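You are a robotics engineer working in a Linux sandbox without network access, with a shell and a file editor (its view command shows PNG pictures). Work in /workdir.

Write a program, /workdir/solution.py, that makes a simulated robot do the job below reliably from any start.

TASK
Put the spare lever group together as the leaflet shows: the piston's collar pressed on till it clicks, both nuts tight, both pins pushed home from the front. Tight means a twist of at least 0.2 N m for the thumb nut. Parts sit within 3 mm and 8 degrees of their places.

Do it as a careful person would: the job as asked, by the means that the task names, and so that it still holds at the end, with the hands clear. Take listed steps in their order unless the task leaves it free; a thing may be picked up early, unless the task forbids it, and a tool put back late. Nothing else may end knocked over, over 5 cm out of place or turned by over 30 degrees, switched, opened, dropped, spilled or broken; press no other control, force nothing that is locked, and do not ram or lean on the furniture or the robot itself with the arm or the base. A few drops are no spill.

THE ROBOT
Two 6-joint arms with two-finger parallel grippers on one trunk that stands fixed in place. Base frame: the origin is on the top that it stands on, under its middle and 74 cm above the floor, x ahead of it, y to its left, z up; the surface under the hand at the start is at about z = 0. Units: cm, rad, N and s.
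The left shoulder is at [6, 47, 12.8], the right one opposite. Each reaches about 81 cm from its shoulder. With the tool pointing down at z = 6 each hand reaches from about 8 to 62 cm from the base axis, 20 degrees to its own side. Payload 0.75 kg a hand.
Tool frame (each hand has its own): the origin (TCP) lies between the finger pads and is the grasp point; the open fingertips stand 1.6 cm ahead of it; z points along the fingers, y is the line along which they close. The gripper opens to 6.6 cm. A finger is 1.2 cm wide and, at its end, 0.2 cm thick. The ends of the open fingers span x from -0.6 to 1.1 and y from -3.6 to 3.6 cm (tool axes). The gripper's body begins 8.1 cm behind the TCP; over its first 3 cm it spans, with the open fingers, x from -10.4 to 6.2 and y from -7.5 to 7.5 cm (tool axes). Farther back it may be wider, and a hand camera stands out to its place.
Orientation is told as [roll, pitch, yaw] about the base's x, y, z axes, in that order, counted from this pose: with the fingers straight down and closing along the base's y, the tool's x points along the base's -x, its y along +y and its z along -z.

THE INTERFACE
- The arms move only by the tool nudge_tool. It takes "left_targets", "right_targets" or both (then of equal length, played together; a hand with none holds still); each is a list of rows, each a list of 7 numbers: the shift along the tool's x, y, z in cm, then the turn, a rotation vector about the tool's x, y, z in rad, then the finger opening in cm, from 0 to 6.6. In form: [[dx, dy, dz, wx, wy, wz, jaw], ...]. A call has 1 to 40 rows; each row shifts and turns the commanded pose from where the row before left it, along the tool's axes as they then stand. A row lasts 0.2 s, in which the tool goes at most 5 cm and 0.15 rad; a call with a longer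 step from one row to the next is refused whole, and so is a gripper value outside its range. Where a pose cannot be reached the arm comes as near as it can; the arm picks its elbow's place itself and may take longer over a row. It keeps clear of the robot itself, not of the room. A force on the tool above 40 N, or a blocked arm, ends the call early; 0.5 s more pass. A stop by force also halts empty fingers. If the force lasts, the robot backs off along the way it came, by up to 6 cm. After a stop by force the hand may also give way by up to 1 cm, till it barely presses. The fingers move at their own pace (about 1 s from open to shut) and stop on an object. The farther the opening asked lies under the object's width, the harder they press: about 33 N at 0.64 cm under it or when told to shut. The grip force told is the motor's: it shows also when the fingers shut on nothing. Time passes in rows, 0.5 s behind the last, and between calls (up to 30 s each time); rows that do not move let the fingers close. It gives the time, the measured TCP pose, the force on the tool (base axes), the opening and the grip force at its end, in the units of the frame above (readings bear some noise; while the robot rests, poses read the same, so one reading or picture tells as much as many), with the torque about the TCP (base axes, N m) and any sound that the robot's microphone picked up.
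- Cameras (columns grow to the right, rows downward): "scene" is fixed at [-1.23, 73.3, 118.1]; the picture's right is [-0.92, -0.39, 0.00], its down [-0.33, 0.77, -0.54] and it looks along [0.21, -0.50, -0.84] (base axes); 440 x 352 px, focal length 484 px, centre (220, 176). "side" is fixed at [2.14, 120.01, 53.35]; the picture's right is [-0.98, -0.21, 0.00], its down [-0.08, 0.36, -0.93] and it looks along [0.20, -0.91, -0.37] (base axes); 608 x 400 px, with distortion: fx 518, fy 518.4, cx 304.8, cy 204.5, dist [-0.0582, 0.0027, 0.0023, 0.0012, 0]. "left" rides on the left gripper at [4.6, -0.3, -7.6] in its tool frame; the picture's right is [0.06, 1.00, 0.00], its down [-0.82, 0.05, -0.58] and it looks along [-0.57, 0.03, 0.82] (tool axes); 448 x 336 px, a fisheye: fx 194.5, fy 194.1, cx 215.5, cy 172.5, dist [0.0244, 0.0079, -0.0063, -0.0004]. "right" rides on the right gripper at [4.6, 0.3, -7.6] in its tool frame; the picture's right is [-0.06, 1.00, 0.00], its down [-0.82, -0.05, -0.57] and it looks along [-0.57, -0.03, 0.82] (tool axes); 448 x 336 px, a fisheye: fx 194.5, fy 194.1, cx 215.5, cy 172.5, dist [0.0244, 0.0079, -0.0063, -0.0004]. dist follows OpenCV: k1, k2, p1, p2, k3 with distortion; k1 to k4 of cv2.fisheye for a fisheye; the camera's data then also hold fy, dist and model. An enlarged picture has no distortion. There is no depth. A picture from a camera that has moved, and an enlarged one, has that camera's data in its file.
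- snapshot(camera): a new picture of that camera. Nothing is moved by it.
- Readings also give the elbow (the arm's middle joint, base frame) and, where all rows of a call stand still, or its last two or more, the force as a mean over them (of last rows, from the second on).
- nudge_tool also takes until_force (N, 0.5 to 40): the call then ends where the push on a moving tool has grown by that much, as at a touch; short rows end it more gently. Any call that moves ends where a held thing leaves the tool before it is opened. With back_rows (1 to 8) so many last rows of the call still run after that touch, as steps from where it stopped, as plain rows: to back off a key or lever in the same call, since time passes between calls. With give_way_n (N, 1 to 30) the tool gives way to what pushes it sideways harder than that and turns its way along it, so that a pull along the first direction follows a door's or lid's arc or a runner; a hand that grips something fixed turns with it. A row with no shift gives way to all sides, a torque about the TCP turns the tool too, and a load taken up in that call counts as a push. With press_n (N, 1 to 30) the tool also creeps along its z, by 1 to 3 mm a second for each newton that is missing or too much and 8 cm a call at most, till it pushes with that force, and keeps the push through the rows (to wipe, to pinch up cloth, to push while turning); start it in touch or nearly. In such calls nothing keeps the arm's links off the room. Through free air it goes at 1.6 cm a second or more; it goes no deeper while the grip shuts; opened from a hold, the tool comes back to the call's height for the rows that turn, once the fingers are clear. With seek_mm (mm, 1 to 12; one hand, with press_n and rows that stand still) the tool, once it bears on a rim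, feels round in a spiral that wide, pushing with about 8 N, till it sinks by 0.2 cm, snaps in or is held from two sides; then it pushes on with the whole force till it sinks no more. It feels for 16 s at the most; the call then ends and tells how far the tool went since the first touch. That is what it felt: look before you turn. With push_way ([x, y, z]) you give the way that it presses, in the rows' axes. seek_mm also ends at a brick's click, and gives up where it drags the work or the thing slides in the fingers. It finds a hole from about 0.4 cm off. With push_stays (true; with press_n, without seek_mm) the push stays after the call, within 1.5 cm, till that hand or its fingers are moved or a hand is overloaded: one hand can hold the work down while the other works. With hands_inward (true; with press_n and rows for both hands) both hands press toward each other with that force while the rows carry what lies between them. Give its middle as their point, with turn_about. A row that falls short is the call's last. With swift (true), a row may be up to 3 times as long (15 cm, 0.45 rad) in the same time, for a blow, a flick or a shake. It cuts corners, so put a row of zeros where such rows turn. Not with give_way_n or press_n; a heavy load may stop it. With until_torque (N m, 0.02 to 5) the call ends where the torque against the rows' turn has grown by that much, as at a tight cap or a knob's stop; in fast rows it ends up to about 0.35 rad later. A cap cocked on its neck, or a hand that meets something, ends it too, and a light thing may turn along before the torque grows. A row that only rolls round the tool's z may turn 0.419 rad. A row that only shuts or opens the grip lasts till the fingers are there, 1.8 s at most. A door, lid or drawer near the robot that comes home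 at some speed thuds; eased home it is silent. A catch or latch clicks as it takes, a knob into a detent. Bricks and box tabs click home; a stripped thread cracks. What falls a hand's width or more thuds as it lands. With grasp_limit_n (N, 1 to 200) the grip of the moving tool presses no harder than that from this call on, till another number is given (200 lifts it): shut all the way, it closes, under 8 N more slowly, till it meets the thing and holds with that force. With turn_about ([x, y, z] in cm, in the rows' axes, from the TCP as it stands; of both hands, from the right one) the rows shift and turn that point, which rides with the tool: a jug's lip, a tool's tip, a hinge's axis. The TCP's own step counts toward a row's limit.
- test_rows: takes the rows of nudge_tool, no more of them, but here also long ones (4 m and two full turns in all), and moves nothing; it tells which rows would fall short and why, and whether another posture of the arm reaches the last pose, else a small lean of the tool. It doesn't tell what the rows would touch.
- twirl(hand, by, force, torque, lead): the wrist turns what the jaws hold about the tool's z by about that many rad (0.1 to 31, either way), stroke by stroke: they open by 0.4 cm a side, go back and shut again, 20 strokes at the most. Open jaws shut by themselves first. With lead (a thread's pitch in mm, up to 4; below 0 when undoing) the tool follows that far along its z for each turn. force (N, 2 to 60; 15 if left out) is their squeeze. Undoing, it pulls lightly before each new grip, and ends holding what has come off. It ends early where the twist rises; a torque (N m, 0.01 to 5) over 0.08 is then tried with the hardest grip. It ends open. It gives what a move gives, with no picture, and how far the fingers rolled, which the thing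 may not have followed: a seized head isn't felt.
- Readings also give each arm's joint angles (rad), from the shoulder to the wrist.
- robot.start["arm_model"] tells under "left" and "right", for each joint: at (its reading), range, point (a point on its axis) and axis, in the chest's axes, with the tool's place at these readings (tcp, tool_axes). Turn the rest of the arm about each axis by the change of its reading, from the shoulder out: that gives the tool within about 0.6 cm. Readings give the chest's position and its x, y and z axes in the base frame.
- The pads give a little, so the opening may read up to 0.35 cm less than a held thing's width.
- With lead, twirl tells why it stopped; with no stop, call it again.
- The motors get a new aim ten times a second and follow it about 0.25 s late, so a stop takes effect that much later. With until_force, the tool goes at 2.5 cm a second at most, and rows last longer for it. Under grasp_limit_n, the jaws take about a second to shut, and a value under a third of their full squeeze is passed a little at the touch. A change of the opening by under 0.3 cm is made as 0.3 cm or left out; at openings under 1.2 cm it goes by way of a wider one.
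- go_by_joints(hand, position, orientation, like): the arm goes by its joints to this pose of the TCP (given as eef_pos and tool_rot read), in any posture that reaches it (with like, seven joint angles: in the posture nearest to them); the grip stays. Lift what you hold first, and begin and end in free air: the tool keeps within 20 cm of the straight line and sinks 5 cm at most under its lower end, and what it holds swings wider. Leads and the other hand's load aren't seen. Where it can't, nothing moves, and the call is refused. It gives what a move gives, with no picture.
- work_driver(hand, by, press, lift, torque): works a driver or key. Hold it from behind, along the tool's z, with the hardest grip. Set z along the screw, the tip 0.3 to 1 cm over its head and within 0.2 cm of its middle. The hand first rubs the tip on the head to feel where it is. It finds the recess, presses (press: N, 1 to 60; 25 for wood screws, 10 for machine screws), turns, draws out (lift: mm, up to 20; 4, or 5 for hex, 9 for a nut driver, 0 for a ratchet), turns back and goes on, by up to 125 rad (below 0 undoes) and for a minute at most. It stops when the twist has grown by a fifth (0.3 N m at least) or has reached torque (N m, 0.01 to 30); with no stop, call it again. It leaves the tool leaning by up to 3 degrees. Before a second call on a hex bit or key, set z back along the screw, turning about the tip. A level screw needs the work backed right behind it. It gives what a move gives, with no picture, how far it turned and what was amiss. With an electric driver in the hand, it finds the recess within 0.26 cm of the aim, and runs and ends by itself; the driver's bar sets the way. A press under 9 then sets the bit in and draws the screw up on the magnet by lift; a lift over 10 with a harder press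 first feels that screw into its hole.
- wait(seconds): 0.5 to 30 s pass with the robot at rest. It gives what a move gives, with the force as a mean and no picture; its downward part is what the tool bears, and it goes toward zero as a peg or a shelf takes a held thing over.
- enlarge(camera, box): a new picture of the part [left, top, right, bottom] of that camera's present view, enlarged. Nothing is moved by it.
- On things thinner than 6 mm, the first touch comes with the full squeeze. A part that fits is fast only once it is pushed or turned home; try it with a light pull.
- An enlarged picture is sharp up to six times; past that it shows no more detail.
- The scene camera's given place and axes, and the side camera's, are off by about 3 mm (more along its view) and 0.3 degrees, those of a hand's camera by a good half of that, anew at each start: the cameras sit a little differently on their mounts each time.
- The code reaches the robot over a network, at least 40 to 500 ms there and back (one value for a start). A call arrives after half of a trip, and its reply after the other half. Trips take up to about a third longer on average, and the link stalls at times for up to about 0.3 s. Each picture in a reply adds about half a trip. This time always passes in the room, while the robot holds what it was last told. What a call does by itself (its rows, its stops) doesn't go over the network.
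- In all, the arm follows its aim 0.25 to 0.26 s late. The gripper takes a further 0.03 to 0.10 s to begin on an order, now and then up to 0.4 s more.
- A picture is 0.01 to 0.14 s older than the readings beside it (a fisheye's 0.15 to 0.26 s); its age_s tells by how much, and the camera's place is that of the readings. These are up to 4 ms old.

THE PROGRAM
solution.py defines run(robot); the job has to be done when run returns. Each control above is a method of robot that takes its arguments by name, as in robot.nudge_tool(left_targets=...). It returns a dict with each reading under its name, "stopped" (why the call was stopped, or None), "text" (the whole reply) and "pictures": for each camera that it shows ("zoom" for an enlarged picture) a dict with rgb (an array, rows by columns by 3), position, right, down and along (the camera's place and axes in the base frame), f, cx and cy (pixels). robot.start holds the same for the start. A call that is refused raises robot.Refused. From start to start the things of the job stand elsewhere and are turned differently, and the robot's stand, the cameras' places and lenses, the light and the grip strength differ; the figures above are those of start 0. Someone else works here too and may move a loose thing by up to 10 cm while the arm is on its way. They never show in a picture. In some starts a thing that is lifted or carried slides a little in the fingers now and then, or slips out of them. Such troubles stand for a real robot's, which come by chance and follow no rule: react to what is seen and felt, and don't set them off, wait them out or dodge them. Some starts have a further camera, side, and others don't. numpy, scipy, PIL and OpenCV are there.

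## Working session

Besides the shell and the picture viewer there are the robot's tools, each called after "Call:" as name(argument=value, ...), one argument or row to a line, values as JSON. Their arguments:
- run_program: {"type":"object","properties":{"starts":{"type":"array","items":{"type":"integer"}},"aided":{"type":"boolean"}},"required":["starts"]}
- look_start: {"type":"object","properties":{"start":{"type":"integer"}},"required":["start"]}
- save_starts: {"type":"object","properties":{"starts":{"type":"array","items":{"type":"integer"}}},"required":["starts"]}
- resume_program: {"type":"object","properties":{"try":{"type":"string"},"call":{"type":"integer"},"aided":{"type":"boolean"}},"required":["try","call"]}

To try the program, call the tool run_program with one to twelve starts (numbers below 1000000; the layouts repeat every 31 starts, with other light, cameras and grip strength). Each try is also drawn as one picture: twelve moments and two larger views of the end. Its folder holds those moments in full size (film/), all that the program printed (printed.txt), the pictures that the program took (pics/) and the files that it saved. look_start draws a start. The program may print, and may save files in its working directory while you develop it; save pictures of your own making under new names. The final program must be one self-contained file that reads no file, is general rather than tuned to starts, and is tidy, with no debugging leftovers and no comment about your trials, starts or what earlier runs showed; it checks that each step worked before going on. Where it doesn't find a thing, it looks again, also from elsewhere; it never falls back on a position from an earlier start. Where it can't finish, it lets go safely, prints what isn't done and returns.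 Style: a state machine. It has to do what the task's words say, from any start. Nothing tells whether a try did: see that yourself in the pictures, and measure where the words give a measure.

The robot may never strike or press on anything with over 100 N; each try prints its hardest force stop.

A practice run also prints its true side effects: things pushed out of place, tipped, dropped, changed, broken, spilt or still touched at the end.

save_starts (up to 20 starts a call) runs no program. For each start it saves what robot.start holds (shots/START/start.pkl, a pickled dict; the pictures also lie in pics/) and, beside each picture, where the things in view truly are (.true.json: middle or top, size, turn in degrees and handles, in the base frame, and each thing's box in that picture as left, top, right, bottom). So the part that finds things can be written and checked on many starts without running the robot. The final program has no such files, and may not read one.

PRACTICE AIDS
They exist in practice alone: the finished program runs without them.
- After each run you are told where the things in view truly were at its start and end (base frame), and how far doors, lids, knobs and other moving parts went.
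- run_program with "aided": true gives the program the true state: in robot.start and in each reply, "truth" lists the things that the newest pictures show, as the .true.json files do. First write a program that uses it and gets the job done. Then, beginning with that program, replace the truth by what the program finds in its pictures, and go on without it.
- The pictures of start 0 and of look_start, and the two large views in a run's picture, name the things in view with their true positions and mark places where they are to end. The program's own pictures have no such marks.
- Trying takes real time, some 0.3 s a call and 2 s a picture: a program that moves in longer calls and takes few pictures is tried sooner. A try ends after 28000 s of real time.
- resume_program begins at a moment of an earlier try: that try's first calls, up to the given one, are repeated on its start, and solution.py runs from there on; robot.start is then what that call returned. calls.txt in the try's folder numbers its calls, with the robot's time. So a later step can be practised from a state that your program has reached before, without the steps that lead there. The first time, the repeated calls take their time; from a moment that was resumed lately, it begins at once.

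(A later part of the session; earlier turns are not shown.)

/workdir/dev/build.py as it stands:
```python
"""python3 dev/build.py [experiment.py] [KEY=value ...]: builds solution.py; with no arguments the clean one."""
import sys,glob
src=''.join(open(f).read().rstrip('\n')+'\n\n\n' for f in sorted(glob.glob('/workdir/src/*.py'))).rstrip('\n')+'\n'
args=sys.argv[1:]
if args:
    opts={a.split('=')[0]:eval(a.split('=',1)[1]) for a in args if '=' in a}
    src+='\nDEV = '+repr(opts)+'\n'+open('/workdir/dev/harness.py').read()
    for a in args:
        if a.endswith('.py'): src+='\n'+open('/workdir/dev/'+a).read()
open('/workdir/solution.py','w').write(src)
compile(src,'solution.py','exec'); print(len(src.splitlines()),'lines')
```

```bash
cd /workdir && cat src/i_cell.py; cat dev/harness.py
```

```text
# ---------------------------------------------------------------- the robot and its table

STILL = [0.0] * 6
BODY_MARGIN = 3.3  # the robot keeps its hands about this far from its own body


class Trouble(Exception):
    """A step did not go as meant."""


class Cell:
    """The robot with what is known of the things before it: moving, looking and gripping."""

    def __init__(self, robot):
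        self.robot, self.belief = robot, Belief()
        self.arms = [Arm(name, robot.start, self.belief) for name in ("left", "right")]
        self.fixed_cameras = [Camera(self.belief, name, data) for name, data in robot.start["pictures"].items()
                              if name not in ("left", "right")]
        self.things, self.clutter, self.snapped = [], Unsurveyed, False

    def add(self, kind):
        self.things.append(Thing(self.belief, kind))
        return self.things[-1]

    def other(self, arm):
        return self.arms[arm is self.arms[0]]

    def stands(self, margin=0.0):
        """The parts of the robot that stay where they are."""
        solids = [column(4.7 + margin, 0, 6), column(3.3 + margin, 6, 24)]
        for arm in self.arms:
            at = shift(*arm.shoulder[:2])
            solids += [column(10.5, 0, 0.9, at=at), column(6.5 + margin, 0, 8, at=at), column(5 + margin, 8, 18, at=at)]
        return solids

    def solids(self, without=()):
        """The solids of the things; one that is lost may still be where it was."""
        return [s for t in self.things if t.placed and t not in without for s in t.solids()]

    def room(self, arm, without=(), alone=False):
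        """All that the arm has to keep clear of; `alone` takes the other arm to be out of the way."""
        others = [] if alone else self.other(arm).solids()
        return Room(self.stands(BODY_MARGIN) + self.solids([*without, arm.held]) + others, self.clutter)

    # moving

    def note(self, reply):
        for arm in self.arms:
            arm.read(reply)
        heard = " ".join(line for line in reply["text"].splitlines() if line.startswith("heard"))
        self.snapped |= "snap" in heard or "click" in heard
        return reply

    def attempt(self, arm, rows, **options):
        """Play rows, with the jaw as it is where they do not set it; tells why the robot stopped, if it did."""
        for first in range(0, len(rows), 40):
            targets = [(row + [arm.jaw])[:7] for row in rows[first:first + 40]]
            reply = self.note(self.robot.nudge_tool(**{arm.name + "_targets": targets}, **options))
            if reply["stopped"]:
                arm.forget_aim()
                return reply["stopped"]
            if "out of reach" in reply["text"]:
                arm.lose_aim()
                return "fell short"
        return ""

    def play(self, arm, rows, **options):
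        stopped = self.attempt(arm, rows, **options)
        if stopped:
            raise Trouble(f"the {arm.name} arm {stopped}")

    def drive(self, arm, postures, speed, free=True):
        """Move through postures at `speed` cm a row; unless the way is `free`, a shortfall is taken as a touch."""
        before = arm.q
        self.play(arm, arm.rows_through(postures, speed) + [STILL])
        far, short = np.abs(arm.q - before).max(), gap(arm.world(), arm.pose_at(postures[-1]))
        if norm(short[:3]) > 3.0 or norm(short[3:]) > 0.15:
            arm.lose_aim()
            raise Trouble(f"the {arm.name} arm did not get there")
        if free or norm(short[:3]) < 0.35:
            arm.book(far, free)
        self.belief.loosen(arm, np.eye(6) * 1e-6 * min(1.0, far / 0.5 + 0.01))

    def load_of(self, arm):
        return carry(arm.held.pose, arm.held.kind.points) if arm.held else NO_LOAD

    def route(self, arm, goal):
        return route(arm, goal, max(arm.width, arm.jaw), self.room(arm), self.load_of(arm))

    def travel(self, arm, goal, on_top=None):
        """Go to a posture in free air; `on_top` is called before the way down."""
        legs = self.route(arm, goal)
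        if legs is None:
            raise Trouble(f"no free way for the {arm.name} arm")
        for postures, speed, then in zip(legs, (3.2, 2.5), (on_top, None)):
            postures = [b for a, b in zip([arm.q, *postures], postures) if np.abs(b - a).max() > 0.01]
            if postures:
                self.drive(arm, postures, speed)
            if then:
                then(arm)

    def miss(self, arm, goal, point, way):
        """How far `point` (in the tool's frame) is off its goal across and along `way`, and the turn that is left."""
        here = arm.world()
        off = carry(goal, point) - carry(here, point)
        return norm(off - way * (off @ way)), float(off @ way), norm(gap(here, goal)[3:])

    def step(self, arm, goal, point, way, along, speed, free):
        q = arm.reach(goal, 1.0)
        if q is None:
            raise Trouble(f"out of the {arm.name} arm's reach")
        if np.abs(q - arm.q).max() < 0.05:
            q = arm.step_toward(goal, point, way, along)
        self.drive(arm, [q], speed, free)

    def settle(self, arm, goal, point=PINCH, way=-UP, tolerance=0.08, slack=0.2, tries=5, speed=0.6):
        """Correct the tool's pose till `point` is within `tolerance` of its goal, and within `slack` along `way`."""
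        for _ in range(tries):
            across, along, turn = self.miss(arm, goal, point, way)
            if across < tolerance and abs(along) < slack and turn < 0.012 + 0.05 * tolerance:
                break
            self.step(arm, goal, point, way, 0.6 * slack, speed, True)

    def ease(self, arm, goal, step, point=PINCH):
        """Go straight to a pose in corrected steps, unless something holds the tool back; tells how far is left."""
        first, last = arm.world() @ shift(*point), goal @ shift(*point)
        line = last[:3, 3] - first[:3, 3]
        way, count = unit(line), max(1, int(math.ceil(norm(line) / step - 0.2)))
        for done in range(1, count + 3):
            pose = blend(first, last, min(1.0, done / count)) @ shift(*-np.array(point))
            self.step(arm, pose, point, way, 0.07, 0.35, False)
            short = self.miss(arm, pose, point, way)[1]
            if short > 0.45 or done >= count and short < 0.12:
                break
        return self.miss(arm, goal, point, way)[1]

    def shove(self, arm, way, distance):
        """Move the arm's aim straight on, whatever holds the tool; tells how far the tool went, or None if it was stopped."""
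        before, aim = carry(arm.world(), PINCH), arm.pose_at(arm.aim + arm.offsets)
        goal = arm_angles(arm.shoulder, shift(*way * distance) @ aim) - arm.offsets
        rows = rows_between([arm.pose_at(q) for q in np.linspace(arm.aim, goal, int(abs(distance) / 0.2) + 2)])
        arm.aim = goal
        stopped = self.attempt(arm, rows + [STILL] * 3)
        return None if stopped else float((carry(arm.world(), PINCH) - before) @ way)

    def set_jaw(self, arm, width, rows=1, **options):
        arm.jaw = float(np.clip(width, 0, JAW_MAX))
        self.play(arm, [STILL] * rows, **options)

    # looking

    def picture(self, camera, points=None, least=90):
        """A new picture; enlarged round these points, if there are any."""
        if points is None:
            return Picture(self.robot.snapshot(camera=camera.name)["pictures"][camera.name])
        lens = camera.lens
        uv = lens.project(carry(inv(camera.world()), points))
        low, high = uv.min(0) - 8, uv.max(0) + 8
        grow = np.maximum(least - (high - low), 0) / 2
        limits = ((lens.centre - (130, 170), lens.centre + (130, 110)) if lens.lens == "fisheye"
                  else ((0, 0), (lens.width, lens.height)))
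        low = np.clip(low - grow, np.maximum(limits[0], 0), np.subtract(limits[1], least))
        high = np.clip(high + grow, low + least, limits[1])
        return Picture(self.robot.enlarge(camera=camera.name, box=[int(v) for v in (*low, *high)])["pictures"]["zoom"])

    def view(self, camera, points=None):
        picture = self.picture(camera, points, 60)
        arms = [s for arm in self.arms if arm is not camera.holder for s in arm.solids()]
        return View(picture, camera, self.stands() + arms)

    def blockers(self, camera, thing):
        """What may hide a part of this thing from the camera, in the camera's axes."""
        back = inv(camera.world())
        found = []
        if camera.holder:
            found.append((inv(camera.pose), finger_body(camera.holder.width)))
        aim = carry(back, thing.middle())
        for other in self.things:
            spot = carry(back, other.middle())
            apart = math.acos(np.clip(unit(aim) @ unit(spot), -1, 1))
            sizes = sum(math.asin(min(1.0, t.kind.radius / norm(p))) for t, p in ((thing, aim), (other, spot)))
            if other is not thing and not other.lost and apart < sizes + 0.05:
                found.append((back @ other.world(), other.body()))
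        return found

    def is_hidden(self, camera, thing):
        """Whether other things hide nearly all of this one from the camera."""
        seen, whole = (len(edge_samples(camera.lens, thing.body(), inv(camera.world()) @ thing.world(), blockers, 3)[0])
                       for blockers in (self.blockers(camera, thing), ()))
        return seen < 0.2 * whole

    def measure(self, picture, camera, thing, least=0.36, starts=()):
        """Fit a thing to the picture near where it is believed to be, and learn from that; None if it isn't there."""
        expected, blockers = self.belief.expect(camera, thing, thing.kind.radius), self.blockers(camera, thing)
        fits = ([refine(picture, thing.body(), start, *expected[:2], blockers) for start in starts]
                or [locate(picture, thing.body(), *expected[:2], blockers)])
        fit = max(filter(None, fits), key=lambda f: f.score, default=None)
        should_show = len(edge_samples(picture, thing.body(), expected[0], blockers, 4)[0])
        if fit is None or fit.count < max(20, 0.3 * should_show) or fit.score < least:
            return None
        off = gap(expected[0], fit.pose)
        if off @ np.linalg.solve(expected[1], off) > 40:
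            return None
        self.belief.learn(expected, fit)
        return fit

    def measure_fingers(self, arm):
        """Learn how the camera sits on the hand from where it sees the fingertips."""
        tips = carry(arm.world(), [(x, y * (arm.width / 2 + 1.5), z) for x, z in ((-1.5, 0), (1.5, 1.6)) for y in (1, -1)])
        picture = self.picture(arm.camera, tips)
        expected = self.belief.expect(arm.camera, arm.fingers, 4.0)
        fit = locate(picture, finger_body(arm.width), *expected[:2])
        if fit and fit.score > 0.55:
            self.belief.learn(expected, fit)


import pickle, time, os, sys, traceback, functools, builtins
from PIL import Image
np.set_printoptions(suppress=True,linewidth=200,precision=2)
class G: n=0; log=None; truth={}; t=0; depth=0; cpu=0; pics=0; t0=time.time(); last=None; calls=[]
def say(*a):
    if G.log is None: G.log=open('log.txt','w')
    builtins.print(f'{G.n:4d} {G.t:6.1f}',' '*G.depth,*a,file=G.log,flush=True)
NAMES={'spare group head':HEAD,'parts board':BOARD,'cylinder liner':LINER,'piston':PISTON,'piston seal':SEAL,'spacer ring':SPACER,'piston collar':COLLAR,'cylinder cover':COVER,'thumb nut':NUT,'hand lever':LEVER,'cross pin':PIN}
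CENTRE={HEAD:(4,0,7.9),BOARD:(0,0,2.41),LINER:(0,0,3.2),PISTON:(0,0,6.4),SEAL:(0,0,.4),SPACER:(0,0,.4),COLLAR:(0,0,.8),COVER:(0,0,.5),NUT:(0,0,.8),LEVER:(5.42,0,0),PIN:(0,0,.45)}
def all_truths(robot):
    import glob,json
    T=truth_list(robot.start); c=[t['centre'] for t in T if t['name']=='spare group head']
    for i in range(31):
        S=list({(t['name'],tuple(t['centre'])):t for f in glob.glob(f'/workdir/shots/{i}/pics/*.true.json') for t in json.load(open(f))['things']}.values())
        if c and any(t['centre']==c[0] for t in S): return S
    return T
def truth_list(r):
    t=r.get('truth')
    if isinstance(t,dict): t=t.get('things',[])
    return t or []
def true_pose(t):
    k=NAMES[t['name']]; M=flat(*t['centre'],math.radians(t['yaw']))
    if k is PIN: M=M@ALONG_Y
    return M@shift(*-np.array(CENTRE[k]))
def versus(thing):
    c=carry(thing.world(),CENTRE[thing.kind]); ts=[t for t in truth_list(G.last or {}) if NAMES.get(t['name']) is thing.kind]
    if not ts: return ''
    t=min(ts,key=lambda t:norm(c-t['centre']))
    return f"err {c-t['centre']} tilt {math.degrees(tilt_of(thing.world())):.1f}/{t['tilt']} yaw {math.degrees(yaw_of(thing.world())):.1f}/{t['yaw']}"
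class Tap:
    def __init__(s,robot): s.r=robot; s.start=robot.start; s.Refused=robot.Refused
    def __getattr__(s,name):
        f=getattr(s.r,name)
        def call(**k):
            r=f(**k); G.n+=1; G.t=r.get('t',G.t)
            if truth_list(r): G.last=r
            G.calls.append((G.n,name,k,{a:b for a,b in r.items() if a not in('pictures','text')}))
            if name in('enlarge','snapshot'): return r
            h=k.get('hand') or ('left' if 'left_targets' in k else 'right')
            rows=k.get(h+'_targets',[]); o={a:b for a,b in k.items() if 'targets' not in a}
            extra=[l for l in r['text'].splitlines() if not l.startswith(('t:','left','right','chest','truth'))]
            if h+'_eef_pos' in r: say('.',name[:5],h[0],len(rows),o or '','pos',np.array(r[h+'_eef_pos']),'F',np.array(r[h+'_wrist_force']),'M',np.array(r[h+'_moment']),'w',r[h+'_width'],r[h+'_finger_force'],str(extra)[:400] if extra else '',[(t['centre'][2],t['tilt']) for t in truth_list(r) if t['name'] in DEV.get('watch',())] or '')
            else: say('.',name,r['text'][:400])
            if name not in ('nudge_tool','wait'): say('   ',{a:b for a,b in r.items() if not a.startswith(('left','right','chest','truth','text','pictures'))})
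            return r
        return call
    def __reduce__(s): return (str,('robot',))
def draw(pic,body,pose,blockers,im=None,col=(0,255,255)):
    im=pic.rgb.copy() if im is None else im
    p,t=edge_samples(pic,body,pose,blockers,5,1500)
    if len(p):
        uv,n,_=project_edges(pic,pose,p,t); sure=match_edges(pic,uv,n,1.0)[2]
        for (u,v),k in zip(uv,sure): cv2.circle(im,(int(round(u*16)),int(round(v*16))),10,col if k>0.4 else (255,0,255),-1,cv2.LINE_AA,4)
    return im
def short(a):
    if isinstance(a,(Arm,Camera,Kind)): return a.name
    if isinstance(a,View): return a.camera.name
    if isinstance(a,Thing): return a.kind.name
    if isinstance(a,(float,np.floating)): return f'{a:.2f}'
    if isinstance(a,(int,str,bool)): return str(a)
    return '_'
def traced(cls,*names):
    for name in names:
        if not hasattr(cls,name): continue
        def make(f,name):
            @functools.wraps(f)
            def g(self,*a,**k):
                say(name+'('+','.join(map(short,a))+')'); G.depth+=1
                try: r=f(self,*a,**k)
                finally: G.depth-=1
                if isinstance(r,(float,bool,str,np.bool_)): say(' ->',short(r))
                return r
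            return g
        setattr(cls,name,make(getattr(cls,name),name))
_locate=locate
def locate(*a,**k):
    G.fit=_locate(*a,**k); return G.fit
_measure=Cell.measure
def measure(self,pic,cam,thing,*a,**k):
    t0=time.process_time(); before=thing.world(); rel=self.belief.expect(cam,thing,thing.kind.radius); bl=self.blockers(cam,thing); G.fit=None
    fit=_measure(self,pic,cam,thing,*a,**k); f=fit or G.fit; sd=np.sqrt(np.diag(rel[1]))
    if f:
        off=gap(rel[0],f.pose)
        say('  see',thing.kind.name,'OK' if fit else 'REJECTED',f'score {f.score:.2f} n {f.count} chi {off@np.linalg.solve(rel[1],off):.1f} off',off[:3],np.degrees(off[3:]).round(1),f'sd {sd[:3].max():.2f}',versus(thing),f'cpu {time.process_time()-t0:.1f}')
    else: say('  see',thing.kind.name,'NONE')
    if DEV.get('draw',1):
        pic.over=draw(pic,thing.body(),f.pose if f else rel[0],bl,getattr(pic,'over',None),(0,255,255) if fit else (255,255,0))
        Image.fromarray(pic.over).save(f'v{G.n:04d}.jpg',quality=88)
    return fit
Cell.measure=measure
_settle=Cell.settle
def settle(self,arm,goal,point=PINCH,way=-UP,*a,**k):
    r=_settle(self,arm,goal,point,way,*a,**k); m=self.miss(arm,goal,point,way)
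    say(f'  settled across {m[0]:.2f} along {m[1]:.2f} turn {math.degrees(m[2]):.1f} band',arm.friction); return r
Cell.settle=settle
traced(Cell,'travel','ease')
traced(Hands,'take','bring','let_go','park','withdraw')
def checkpoint(obj,name):
    import types; m=sys.modules.setdefault(__name__,types.ModuleType(__name__)); m.__dict__.update(globals())
    pickle.dump((G.n,obj),open(f'ck_{name}.pkl','wb')); say('CHECKPOINT',name,G.n)
Kind.__reduce__=lambda k:(kind_named,(k.name,))
def kind_named(name): return next(k for k in NAMES.values() if k.name==name)
class Loader(pickle.Unpickler):
    def find_class(s,m,n): return globals()[n] if n in globals() and not m.startswith(('numpy','builtins')) else super().find_class(m,n)
def restore(path,tap):
    G.n,obj=Loader(open(path,'rb')).load(); return obj
def addat(cell,k,pose,cov,holder=None):
    t=cell.add(k); t.put(pose,cov,holder); return t
def aided_things(cell,truths):
    out={}
    for t in truths:
        k=NAMES.get(t['name'])
        if k and not any(norm(carry(x.world(),CENTRE[k])-t['centre'])<1 for x in out.get(k,[])):
            cov=spread(0.15,0.02,0.003,0.02 if k.symmetry else 0.001) if k is not PIN else spread(.1,.1,.02,.02)
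            out.setdefault(k,[]).append(addat(cell,k,true_pose(t),cov))
    if BOARD not in out: out[BOARD]=[addat(cell,BOARD,out[COVER][0].pose@inv(ON_BOARD[0][1]),spread(.2,.02,.003,.02))]
    return out
class BoxClutter:
    def __init__(s,truths):
        S=[]
        for t in truths:
            if t['name'] in NAMES: continue
            M=flat(*t['centre'],math.radians(t['yaw'])); x,y,z=np.array(t['size'])/2
            if 'leaflet' in t['name']: S.append(block(-x,x,-y+2,y,-z,z,at=M))
            else: S.append(block(-x,x,-y,y,-z,z,at=M))
        s.room=Room(S,table=False)
    def distance(s,p): return s.room.distance(p,10.)

_mf=Cell.measure_fingers
def measure_fingers(self,arm):
    G.fit=None; _mf(self,arm); f=G.fit
    say('  fingers',arm.name,f and f'score {f.score:.2f}','mount',arm.camera.pose[:3,3],'sd',np.sqrt(np.diag(self.belief.cov)[arm.camera.slot])[:3])
    if f and DEV.get('draw',1): Image.fromarray(draw(G.pic,finger_body(arm.width),f.pose,[])).save(f'v{G.n:04d}.jpg',quality=88)
Cell.measure_fingers=measure_fingers
_picture=Cell.picture
def picture(self,*a,**k):
    G.pic=_picture(self,*a,**k); return G.pic
Cell.picture=picture
def finish():
    pickle.dump(G.calls,open('calls.pkl','wb'))
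    builtins.print('calls',G.n,'t',G.t,'real',round(time.time()-G.t0),'cpu',round(time.process_time()))

_rate=Finder.rate
def rate(self,view,kind,pose,taken):
    r=_rate(self,view,kind,pose,taken)
    if view.picture.f[0]>view.camera.lens.f[0]*1.2 or DEV.get('rates'): say('   rate',view.camera.name,kind.name,pose[:2,3],f'{r[0]:.2f} edges {G.fit.score if G.fit else 0:.2f}')
    return r
Finder.rate=rate
traced(Finder,'spot','go_to_station','search','search_with')

traced(Hands,'sight','find_load','draw_out','retreat','check_load','approach')
traced(Fitter,'stand_over','push_down','push_pin','press_collar','press_cover','square_piston','start_nut','grasp_nut','run_down','tighten')
traced(Finder,'seen_at_haunt','sight_tongue','check_table','sees_stacked')
traced(Cell,'shove')
```

```bash
cd /workdir && ls runs/067_start1013/pics | grep -v zoom | grep png | sed -n 15,60p | tr '\n' ' '; cat dev/mont.py; cat src/d_vision.py
```

```text
079_left.png 083_right.png 084_scene.png 086_right.png 091_right.png 092_scene.png 096_right.png 100_right.png 101_scene.png 103_right.png 109_left.png 125_left.png 150_left.png 167_left.png 192_left.png 210_left.png 211_right.png 212_scene.png 216_side.png 224_left.png 225_scene.png 233_left.png 237_left.png 238_scene.png 246_left.png 251_left.png 255_scene.png 262_left.png 268_right.png 269_scene.png 274_right.png 278_right.png 280_scene.png 287_right.png 291_right.png 292_scene.png 298_right.png 299_left.png 300_right.png 301_scene.png 305_side.png 314_left.png 315_scene.png 322_left.png 326_left.png 327_scene.png import sys
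from PIL import Image, ImageDraw
def mont(files,out,cols=3,size=560,rot=False):
    ims=[Image.open(f).convert('RGB') if isinstance(f,str) else Image.fromarray(f) for f in files]
    rows=(len(ims)+cols-1)//cols
    o=Image.new('RGB',(cols*size,rows*size))
    for i,im in enumerate(ims):
        s=size/max(im.size); im=im.resize((int(im.width*s),int(im.height*s)),Image.LANCZOS)
        if rot: im=im.rotate(180)
        ImageDraw.Draw(im).text((3,3),files[i].split('/')[-1] if isinstance(files[i],str) else str(i),fill=(255,255,0))
        o.paste(im,((i%cols)*size,(i//cols)*size))
    o.save(out)
if __name__=='__main__':
    mont(sys.argv[4:],sys.argv[1],int(sys.argv[2]),abs(int(sys.argv[3])),int(sys.argv[3])<0)
# ---------------------------------------------------------------- pictures, and fitting shapes to their edges

class Picture:
    """A camera's picture with its lens; `pose` is the camera's place as the robot tells it."""

    BINS = 8

    def __init__(self, data):
        self.rgb = np.asarray(data["rgb"])
        self.height, self.width = self.rgb.shape[:2]
        self.f = np.array([data["f"], data.get("fy", data["f"])], float)
        self.centre = np.array([data["cx"], data["cy"]], float)
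        self.lens, self.dist = data.get("model"), np.array(data.get("dist", ()), float)
        u, _, vt = np.linalg.svd(np.array([data["right"], data["down"], data["along"]], float).T)
        self.pose = frame(u @ vt, data["position"])
        self._gradient, self._maps = None, {}

    def project(self, points):
        """Pixels (whole numbers at their middles) of points given in the camera's axes."""
        points = np.asarray(points, float)
        xy, z = points[..., :2], points[..., 2:]
        if self.lens == "fisheye":
            r = np.linalg.norm(xy, axis=-1, keepdims=True) + 1e-9
            a = np.minimum(np.arctan2(r, z), 1.6)
            xy = xy / r * a * (1 + sum(k * a ** (2 * i + 2) for i, k in enumerate(self.dist)))
        else:
            xy = xy / np.maximum(z, 0.05)
            if len(self.dist):
                k1, k2, p1, p2, k3 = self.dist
                x, y = xy[..., :1], xy[..., 1:]
                s = np.minimum(x * x + y * y, 2.0)
                xy = xy * (1 + k1 * s + k2 * s * s + k3 * s ** 3) + np.concatenate(
                    [2 * p1 * x * y + p2 * (s + 2 * x * x), p1 * (s + 2 * y * y) + 2 * p2 * x * y], -1)
        return xy * self.f + self.centre - 0.5

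    def shows(self, uv, margin=3):
        inside = ((uv[..., 0] > margin) & (uv[..., 0] < self.width - 1 - margin)
                  & (uv[..., 1] > margin) & (uv[..., 1] < self.height - 1 - margin))
        if self.lens == "fisheye":
            inside &= np.linalg.norm((uv - self.centre) / self.f, axis=-1) < 1.08
        return inside

    @property
    def gradient(self):
        """Colour gradients along the columns and rows, with the darks stretched."""
        if self._gradient is None:
            image = cv2.GaussianBlur(np.sqrt(self.rgb.astype(np.float32) + 8) * 22, (0, 0), 0.7)
            self._gradient = [cv2.Sobel(image, cv2.CV_32F, i, 1 - i, ksize=3, scale=1 / 8) for i in (1, 0)]
        return self._gradient

    def edge_maps(self, blur):
        """For each direction, how near each pixel is to an edge that runs across it, from 0 to 1."""
        if blur not in self._maps:
            gx, gy = self.gradient
            xx, yy, xy = (gx * gx).sum(2), (gy * gy).sum(2), (gx * gy).sum(2)
            angle = 0.5 * np.arctan2(2 * xy, xx - yy)
            power = np.sqrt(xx + yy)
            power = power ** 2 / (power ** 2 + 5.0 ** 2) * (power >= 0.8 * cv2.dilate(power, np.ones((3, 3))))
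            disc = cv2.getStructuringElement(cv2.MORPH_ELLIPSE, (2 * int(blur) + 1,) * 2)
            maps = []
            for b in range(self.BINS):
                off = wrap(angle - b * math.pi / self.BINS, math.pi)
                near = cv2.dilate((power * np.exp(-(off / 0.33) ** 2)).astype(np.float32), disc)
                maps.append(cv2.GaussianBlur(near, (0, 0), 0.6 * blur))
            self._maps[blur] = np.array(maps)
        return self._maps[blur]

    def edges_across(self, uv, normal, reach):
        """The strength, from 0 to 1, and the exact offset of the edges on each normal within reach."""
        offsets = np.arange(-reach - 1, reach + 2, dtype=np.float32)
        along = np.c_[-normal[:, 1], normal[:, 0]]
        spots = uv[:, None] + normal[:, None] * offsets[None, :, None]
        gx, gy = (sum(cv2.remap(g, (spots + along[:, None] * s).astype(np.float32), None, cv2.INTER_LINEAR)
                      for s in (-1.5, 0, 1.5)) / 3 for g in self.gradient)
        nx, ny = normal[:, 0, None, None], normal[:, 1, None, None]
        across = np.linalg.norm(gx * nx + gy * ny, axis=2)
        aside = np.linalg.norm(gy * nx - gx * ny, axis=2)[:, 1:-1]
        before, here, after = across[:, :-2], across[:, 1:-1], across[:, 2:]
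        peak = (here > before) & (here >= after)
        fine = 0.5 * (before - after) / np.minimum(before - 2 * here + after, -1e-6)
        strength = peak * here ** 2 / (here ** 2 + 4.0 ** 2) * np.exp(-(np.arctan2(aside, here) / 0.45) ** 2)
        strength *= (here / (here + 25.0)) ** 0.3 * 1.25
        return np.minimum(strength, 1), offsets[1:-1] + np.clip(fine, -0.5, 0.5)


class Fit:
    """A body's pose in a camera's axes, what the edges tell about it, and how well they match."""

    def __init__(self, pose, info, score, count):
        self.pose, self.info, self.score, self.count = pose, info, score, count


def edge_samples(picture, body, pose, blockers, spacing, most=900):
    """Evenly spread points on the body's edges that the picture should show."""
    eye = inv(pose)[:3, 3]
    pixel = max(norm(pose[:3, 3]), 6.0) / picture.f[0]
    points, tangents = visible_edges(body, eye, max(0.05, spacing * pixel), [(inv(pose) @ M, b) for M, b in blockers])
    uv, _, length = project_edges(picture, pose, points, tangents)
    keep = np.flatnonzero(picture.shows(uv) & (carry(pose, points)[:, 2] > 1) & (length * pixel > 0.2))
    if len(keep) > most:
        keep = keep[np.linspace(0, len(keep) - 1, most).astype(int)]
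    return points[keep], tangents[keep]


def project_edges(picture, pose, points, tangents):
    uv = picture.project(carry(pose, points))
    run = (picture.project(carry(pose, points + 0.01 * tangents)) - uv) / 0.01
    return uv, unit(np.c_[-run[:, 1], run[:, 0]]), np.linalg.norm(run, axis=1)


def edge_slopes(picture, pose, points, normal):
    """How far each point moves along its normal, in pixels, for a step of the pose."""
    where = carry(pose, points)
    uv = picture.project(where)
    slope = np.stack([((picture.project(where + 1e-3 * e) - uv) * normal).sum(1) / 1e-3 for e in EYE], 1)
    return np.c_[slope, np.cross(where - pose[:3, 3], slope)]


def match_edges(picture, uv, normal, sigma):
    """For each point: the offset to its edge, the weight of that, and how sure the match is."""
    strength, offset = picture.edges_across(uv, normal, int(math.ceil(3 * sigma)))
    near = strength * np.exp(-0.5 * (offset / sigma) ** 2)
    total = near.sum(1)
    return (near * offset).sum(1) / (total + 1e-9), total / (total + 0.15), near.max(1)


def refine(picture, body, pose, guess, spread, blockers=(), sigmas=(4, 2.5, 1.5, 1.0)):
    """Pull the pose onto the picture's edges; `guess` with its covariance `spread` holds what they leave open."""
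    prior = np.linalg.inv(spread)
    for sigma in sigmas:
        points, tangents = edge_samples(picture, body, pose, blockers, 4)
        if len(points) < 8:
            return None
        for _ in range(4):
            uv, normal, _ = project_edges(picture, pose, points, tangents)
            offset, weight, sure = match_edges(picture, uv, normal, sigma)
            slopes = edge_slopes(picture, pose, points, normal)
            weight = weight / (1.2 ** 2 + sigma ** 2)
            info = slopes.T @ (slopes * weight[:, None])
            step = np.linalg.solve(info + prior, slopes.T @ (weight * offset) * 1.3 + prior @ gap(pose, guess))
            pose = nudged(pose, step)
            if np.abs(slopes @ step).max() < 0.1 * sigma:
                break
    return Fit(pose, info, float(sure.mean()), len(points))


def slide(picture, body, pose, spread, blockers, tries):
    """Slide the body's outline over the picture as far as `spread` allows; gives the best places with their scores."""
    points, tangents = edge_samples(picture, body, pose, blockers, 7, 260)
    if len(points) < 8:
        return []
    uv, normal, _ = project_edges(picture, pose, points, tangents)
    moves = np.stack([edge_slopes(picture, pose, points, np.tile(e, (len(points), 1))).mean(0) for e in np.eye(2)])
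    wander = moves @ spread @ moves.T + np.eye(2)
    reach = np.minimum(3 * np.sqrt(np.diag(wander)), 130)
    pitch = max(1, int(round(reach.max() / 28)))
    du, dv = (np.arange(-(r // pitch), r // pitch + 1).astype(int) * pitch for r in reach)
    maps = picture.edge_maps(max(2, pitch))
    bins = np.round(np.arctan2(normal[:, 1], normal[:, 0]) / math.pi * picture.BINS).astype(int) % picture.BINS
    u, v = np.round(uv[:, :1]).astype(int) + du, np.round(uv[:, 1:]).astype(int) + dv
    inside = ((v >= 0) & (v < picture.height))[:, :, None] & ((u >= 0) & (u < picture.width))[:, None, :]
    values = maps[bins[:, None, None], v.clip(0, picture.height - 1)[:, :, None], u.clip(0, picture.width - 1)[:, None, :]]
    offsets = np.stack(np.meshgrid(du, dv), -1)
    score = np.where(inside, values, 0.25).mean(0) - 0.004 * (offsets @ np.linalg.inv(wander) * offsets).sum(-1)
    score = score.astype(np.float32)
    peaks = np.argwhere(score >= cv2.dilate(score, np.ones((5, 5))))
    peaks = sorted(peaks, key=lambda p: -score[p[0], p[1]])[:tries]
    gain = spread @ moves.T @ np.linalg.inv(wander)
    return [(float(score[i, j]), nudged(pose, gain @ offsets[i, j])) for i, j in peaks]


def locate(picture, body, guess, spread, blockers=(), starts=None, tries=3):
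    """The best fit of a body near a guess, in the camera's axes; None if the picture does not show it."""
    if starts is None:
        starts = [guess] + [nudged(guess, sign * s) for s in unsure_steps(picture, body, guess, spread)
                            for sign in (1, -1)]
    found = sorted((c for pose in starts for c in slide(picture, body, pose, spread, blockers, 2)), key=lambda c: -c[0])
    fits = [refine(picture, body, pose, guess, spread, blockers) for _, pose in found[:tries]]
    fits = [f for f in fits if f]
    prior = np.linalg.inv(spread)
    return max(fits, key=lambda f: f.score - 0.002 * gap(f.pose, guess) @ prior @ gap(f.pose, guess), default=None)


def unsure_steps(picture, body, pose, spread):
    """Likely steps of the pose that change the outline by more than a slide."""
    points, tangents = edge_samples(picture, body, pose, (), 10, 150)
    if len(points) < 8:
        return []
    slopes = [edge_slopes(picture, pose, points, np.tile(e, (len(points), 1))) for e in np.eye(2)]
    bend = np.vstack([s - s.mean(0) for s in slopes]) / math.sqrt(len(points))
    root = np.linalg.cholesky(spread)
    _, size, ways = np.linalg.svd(bend @ root, full_matrices=False)
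    return [root @ way * k for s, way in zip(size[:3], ways) for k in ((0.8, 1.7) if s > 5 else (1.2,)) if s > 2]
```

```bash
cd /workdir && p=runs/067_start1013/pics; python3 dev/mont.py /tmp/m.png 3 520 $p/210_left.png $p/212_scene.png $p/216_side.png $p/237_left.png $p/246_left.png $p/251_left.png $p/262_left.png $p/278_right.png $p/298_right.png
```

```text
(no output)
```

View /tmp/m.png

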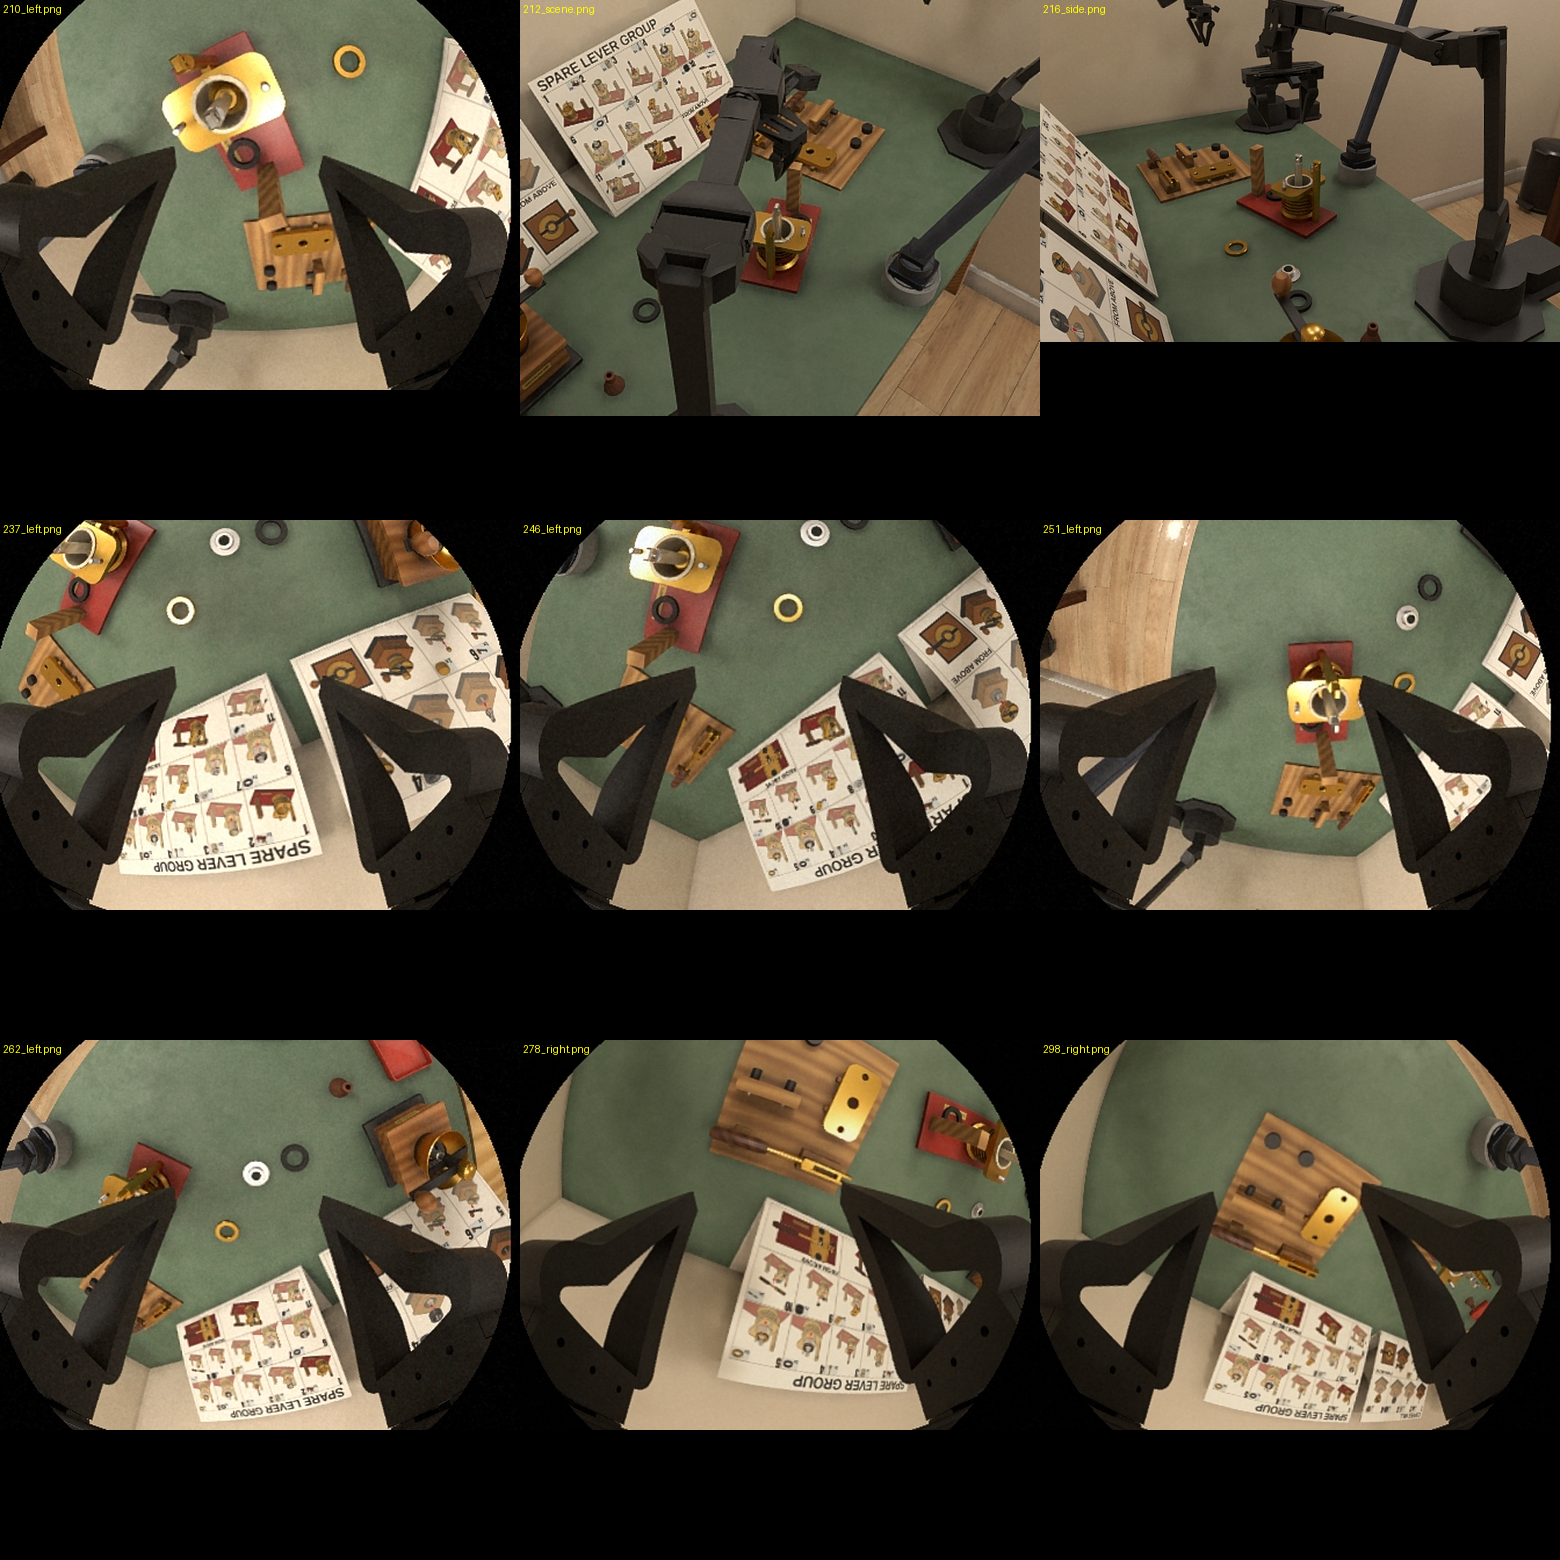

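```bash
cd /workdir && python3 dev/build.py x7.py x12.py tries=3 times=3 "kinds='seal spacer ring collar'" stop=6 draw=0 && cat src/a_geom.py src/b_shapes.py
```

```text
3033 lines
"""Puts the spare lever group together as its leaflet shows.

The parts are found by fitting their shapes to the edges in the cameras' pictures. One filter keeps the poses of the
parts, of the cameras and of the arms' joints, so that each look from a hand also corrects that hand's aim. `Job` is
the state machine: it takes the leaflet's steps in order, checks each one, and searches or grips anew after a trouble.
"""
import itertools
import math
from contextlib import suppress
from functools import partial

import cv2
import numpy as np
from scipy import ndimage
from scipy.spatial import ConvexHull
from scipy.spatial.transform import Rotation

# ---------------------------------------------------------------- geometry (cm, rad)

EYE = np.eye(3)
UP = np.array([0.0, 0.0, 1.0])
DOWNWARD = np.diag([-1.0, 1.0, -1.0])
CUBE = np.array(list(itertools.product((-1.0, 1.0), repeat=3)))


def rot(v):
    return cv2.Rodrigues(np.asarray(v, float).reshape(3, 1))[0]


def rotvec(R):
    return Rotation.from_matrix(R).as_rotvec()


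def rot_x(a):
    c, s = math.cos(a), math.sin(a)
    return np.array([[1.0, 0, 0], [0, c, -s], [0, s, c]])


def rot_y(a):
    c, s = math.cos(a), math.sin(a)
    return np.array([[c, 0, s], [0, 1.0, 0], [-s, 0, c]])


def rot_z(a):
    c, s = math.cos(a), math.sin(a)
    return np.array([[c, -s, 0], [s, c, 0], [0, 0, 1.0]])


def frame(R=EYE, p=(0, 0, 0)):
    M = np.eye(4)
    M[:3, :3] = R
    M[:3, 3] = p
    return M


def shift(x=0.0, y=0.0, z=0.0):
    return frame(EYE, (x, y, z))


def flat(x, y, z=0.0, yaw=0.0):
    return frame(rot_z(yaw), (x, y, z))


def inv(M):
    return frame(M[:3, :3].T, -M[:3, :3].T @ M[:3, 3])


def carry(M, points):
    return np.asarray(points, float) @ M[:3, :3].T + M[:3, 3]


def yaw_of(M):
    return math.atan2(M[1, 0] - M[0, 1], M[0, 0] + M[1, 1])


def tilt_of(M):
    return math.acos(min(1.0, max(-1.0, M[2, 2])))


def wrap(a, period=2 * math.pi):
    return (a + period / 2) % period - period / 2


def norm(v):
    return float(np.linalg.norm(v))


def unit(v):
    v = np.asarray(v, float)
    return v / np.maximum(np.linalg.norm(v, axis=-1, keepdims=True), 1e-12)


def skew(v):
    return np.array([[0, -v[2], v[1]], [v[2], 0, -v[0]], [-v[1], v[0], 0.0]])


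def nudged(M, step):
    """The pose M shifted by step[:3] and turned by step[3:] about its origin, in its parent's axes."""
    return frame(rot(step[3:]) @ M[:3, :3], M[:3, 3] + step[:3])


def gap(M, goal):
    """The step for which nudged(M, step) is the goal."""
    return np.r_[goal[:3, 3] - M[:3, 3], rotvec(goal[:3, :3] @ M[:3, :3].T)]


def blend(A, B, t):
    return nudged(A, gap(A, B) * t)


def turn_onto(a, b):
    """The least rotation that takes the direction a to the direction b."""
    axis = np.cross(a, b)
    return rot(unit(axis) * math.atan2(norm(axis), float(np.dot(a, b))))


# ---------------------------------------------------------------- shapes: their edges, and what they hide

class Lathe:
    """A surface of revolution about the z axis of `at`, from a profile of (radius, z) points.

    `mute` lists the profile points whose circles are not drawn; `walls` lists the
    profile segments that show an outline (all, if left out).
    """

    def __init__(self, profile, at=np.eye(4), mute=(), walls=None):
        self.profile, self.at = np.array(profile, float), at
        self.back, self.mute = np.linalg.inv(at), mute
        self.walls = range(len(profile) - 1) if walls is None else walls

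    def edges(self, eye, step):
        points, tangents = [], []
        for i, (r, z) in enumerate(self.profile):
            if r > 0 and i not in self.mute:
                a = np.linspace(0, 2 * math.pi, max(12, int(2 * math.pi * r / step)), endpoint=False)
                points.append(np.c_[r * np.cos(a), r * np.sin(a), np.full(len(a), z)])
                tangents.append(np.c_[-np.sin(a), np.cos(a), 0 * a])
        e = carry(self.back, eye)
        for i in self.walls:
            (r0, z0), (r1, z1) = self.profile[i], self.profile[i + 1]
            if abs(z1 - z0) < 0.25:
                continue
            c = (r0 + (r1 - r0) / (z1 - z0) * (e[2] - z0)) / max(math.hypot(e[0], e[1]), 1e-6)
            if abs(c) < 1:
                for a in math.atan2(e[1], e[0]) + np.array([1, -1]) * math.acos(c):
                    p, d = line_samples((r0 * math.cos(a), r0 * math.sin(a), z0),
                                        (r1 * math.cos(a), r1 * math.sin(a), z1), step)
                    points.append(p)
                    tangents.append(d)
        if not points:
            return np.zeros((0, 3)), np.zeros((0, 3))
        return carry(self.at, np.vstack(points)), np.vstack(tangents) @ self.at[:3, :3].T

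    def hides(self, eye, points, last):
        e = carry(self.back, eye)
        d = carry(self.back, points) - e
        dd, ed, ee = d[:, 0] ** 2 + d[:, 1] ** 2, d[:, :2] @ e[:2], e[:2] @ e[:2]
        hidden = np.zeros(len(d), bool)
        if not (ee - ed ** 2 / (dd + 1e-12) < self.profile[:, 0].max() ** 2).any():
            return hidden
        for (r0, z0), (r1, z1) in zip(self.profile, self.profile[1:]):
            if abs(z1 - z0) < 1e-6:
                t = (z0 - e[2]) / (d[:, 2] + 1e-12)
                r = np.sqrt(np.abs(ee + 2 * ed * t + dd * t * t))
                hidden |= (t > 0) & (t < last) & (r > min(r0, r1)) & (r < max(r0, r1))
                continue
            k = (r1 - r0) / (z1 - z0)
            m, n = r0 + k * (e[2] - z0), k * d[:, 2]
            a, b, c = dd - n * n + 1e-12, ed - m * n, ee - m * m
            disc = b * b - a * c
            root = np.sqrt(np.maximum(disc, 0))
            for t in ((-b - root) / a, (-b + root) / a):
                z = e[2] + t * d[:, 2]
                hidden |= (disc > 1e-7 * np.abs(b * b)) & (t > 0) & (t < last) & (z > min(z0, z1)) & (z < max(z0, z1))
        return hidden


class Hull:
    """A convex solid, given by its corners and by the lines on it that show as edges.

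    `holes` are (centre, axis, radius) of round holes that one can look into.
    """

    def __init__(self, corners, lines=(), holes=(), at=np.eye(4)):
        self.corners = carry(at, corners)
        self.lines = [carry(at, line) for line in lines]
        self.holes = [(carry(at, c), at[:3, :3] @ np.array(a, float), r) for c, a, r in holes]
        self.planes = np.unique(ConvexHull(self.corners).equations.round(6), axis=0)

    def edges(self, eye, step):
        parts = [line_samples(a, b, step) for a, b in self.lines]
        if not parts:
            return np.zeros((0, 3)), np.zeros((0, 3))
        return np.vstack([p for p, _ in parts]), np.vstack([d for _, d in parts])

    def hides(self, eye, points, last):
        d = points - eye
        height = self.planes[:, :3] @ eye + self.planes[:, 3] + 0.004
        rate = d @ self.planes[:, :3].T + 1e-12
        t = -height / rate
        enter = np.where(rate < 0, t, 0).max(1)
        leave = np.where(rate > 0, t, 9e9).min(1)
        hidden = (enter < leave) & (enter < last)
        for centre, axis, radius in self.holes:
            off = eye + d * enter[:, None] - centre
            hidden &= np.linalg.norm(off - np.outer(off @ axis, axis), axis=1) > radius
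        return hidden

    def distance(self, points):
        return (points @ self.planes[:, :3].T + self.planes[:, 3]).max(1)


def line_samples(a, b, step):
    a, b = np.array(a, float), np.array(b, float)
    n = max(1, int(round(norm(b - a) / step)))
    return a + np.outer((np.arange(n) + 0.5) / n, b - a), np.tile(unit(b - a), (n, 1))


def outline(x0, x1, y0, y1, r=0.0, n=4):
    """A rectangle with corners rounded by r."""
    if r == 0:
        return [(x1, y1), (x0, y1), (x0, y0), (x1, y0)]
    centres = outline(x0 + r, x1 - r, y0 + r, y1 - r)
    return [(x + r * math.cos(a), y + r * math.sin(a)) for i, (x, y) in enumerate(centres)
            for a in np.linspace(i, i + 1, n + 1) * math.pi / 2]


def loop(corners):
    return list(zip(corners, corners[1:] + corners[:1]))


def prism(shape, z0, z1, at=np.eye(4), holes=(), top=None, draw="bts"):
    """A solid between `shape` at z0 and `top` at z1; `draw` picks its bottom, top and side edges."""
    low = [(x, y, z0) for x, y in shape]
    high = [(x, y, z1) for x, y in (top or shape)]
    lines = (loop(low) if "b" in draw else []) + (loop(high) if "t" in draw else [])
    if "s" in draw and len(shape) == 4:
        lines += list(zip(low, high))
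    return Hull(low + high, lines, holes, at)


def box(x0, x1, y0, y1, z0, z1, **more):
    return prism(outline(x0, x1, y0, y1), z0, z1, **more)


def bore(radius, chamfer, z0, z1, at=np.eye(4)):
    """The wall of a through hole with a chamfer at each end."""
    return Lathe([(radius + chamfer, z0), (radius, z0 + chamfer), (radius, z1 - chamfer), (radius + chamfer, z1)],
                 at, walls=())


def visible_edges(body, eye, step, blockers=()):
    """Points and tangents on the edges of a body (a list of shapes) that an eye sees.

    `blockers` are (pose, body) of other things, in this body's frame.
    """
    parts = [shape.edges(eye, step) for shape in body]
    points, tangents = np.vstack([p for p, _ in parts]), np.vstack([d for _, d in parts])
    for pose, shapes, play in [(np.eye(4), body, 0.04)] + [(*blocker, 0.3) for blocker in blockers]:
        back = inv(pose)
        for shape in shapes:
            if len(points):
                last = 1 - play / np.linalg.norm(points - eye, axis=1)
                keep = ~shape.hides(carry(back, eye), carry(back, points), last)
                points, tangents = points[keep], tangents[keep]
    return points, tangents
```

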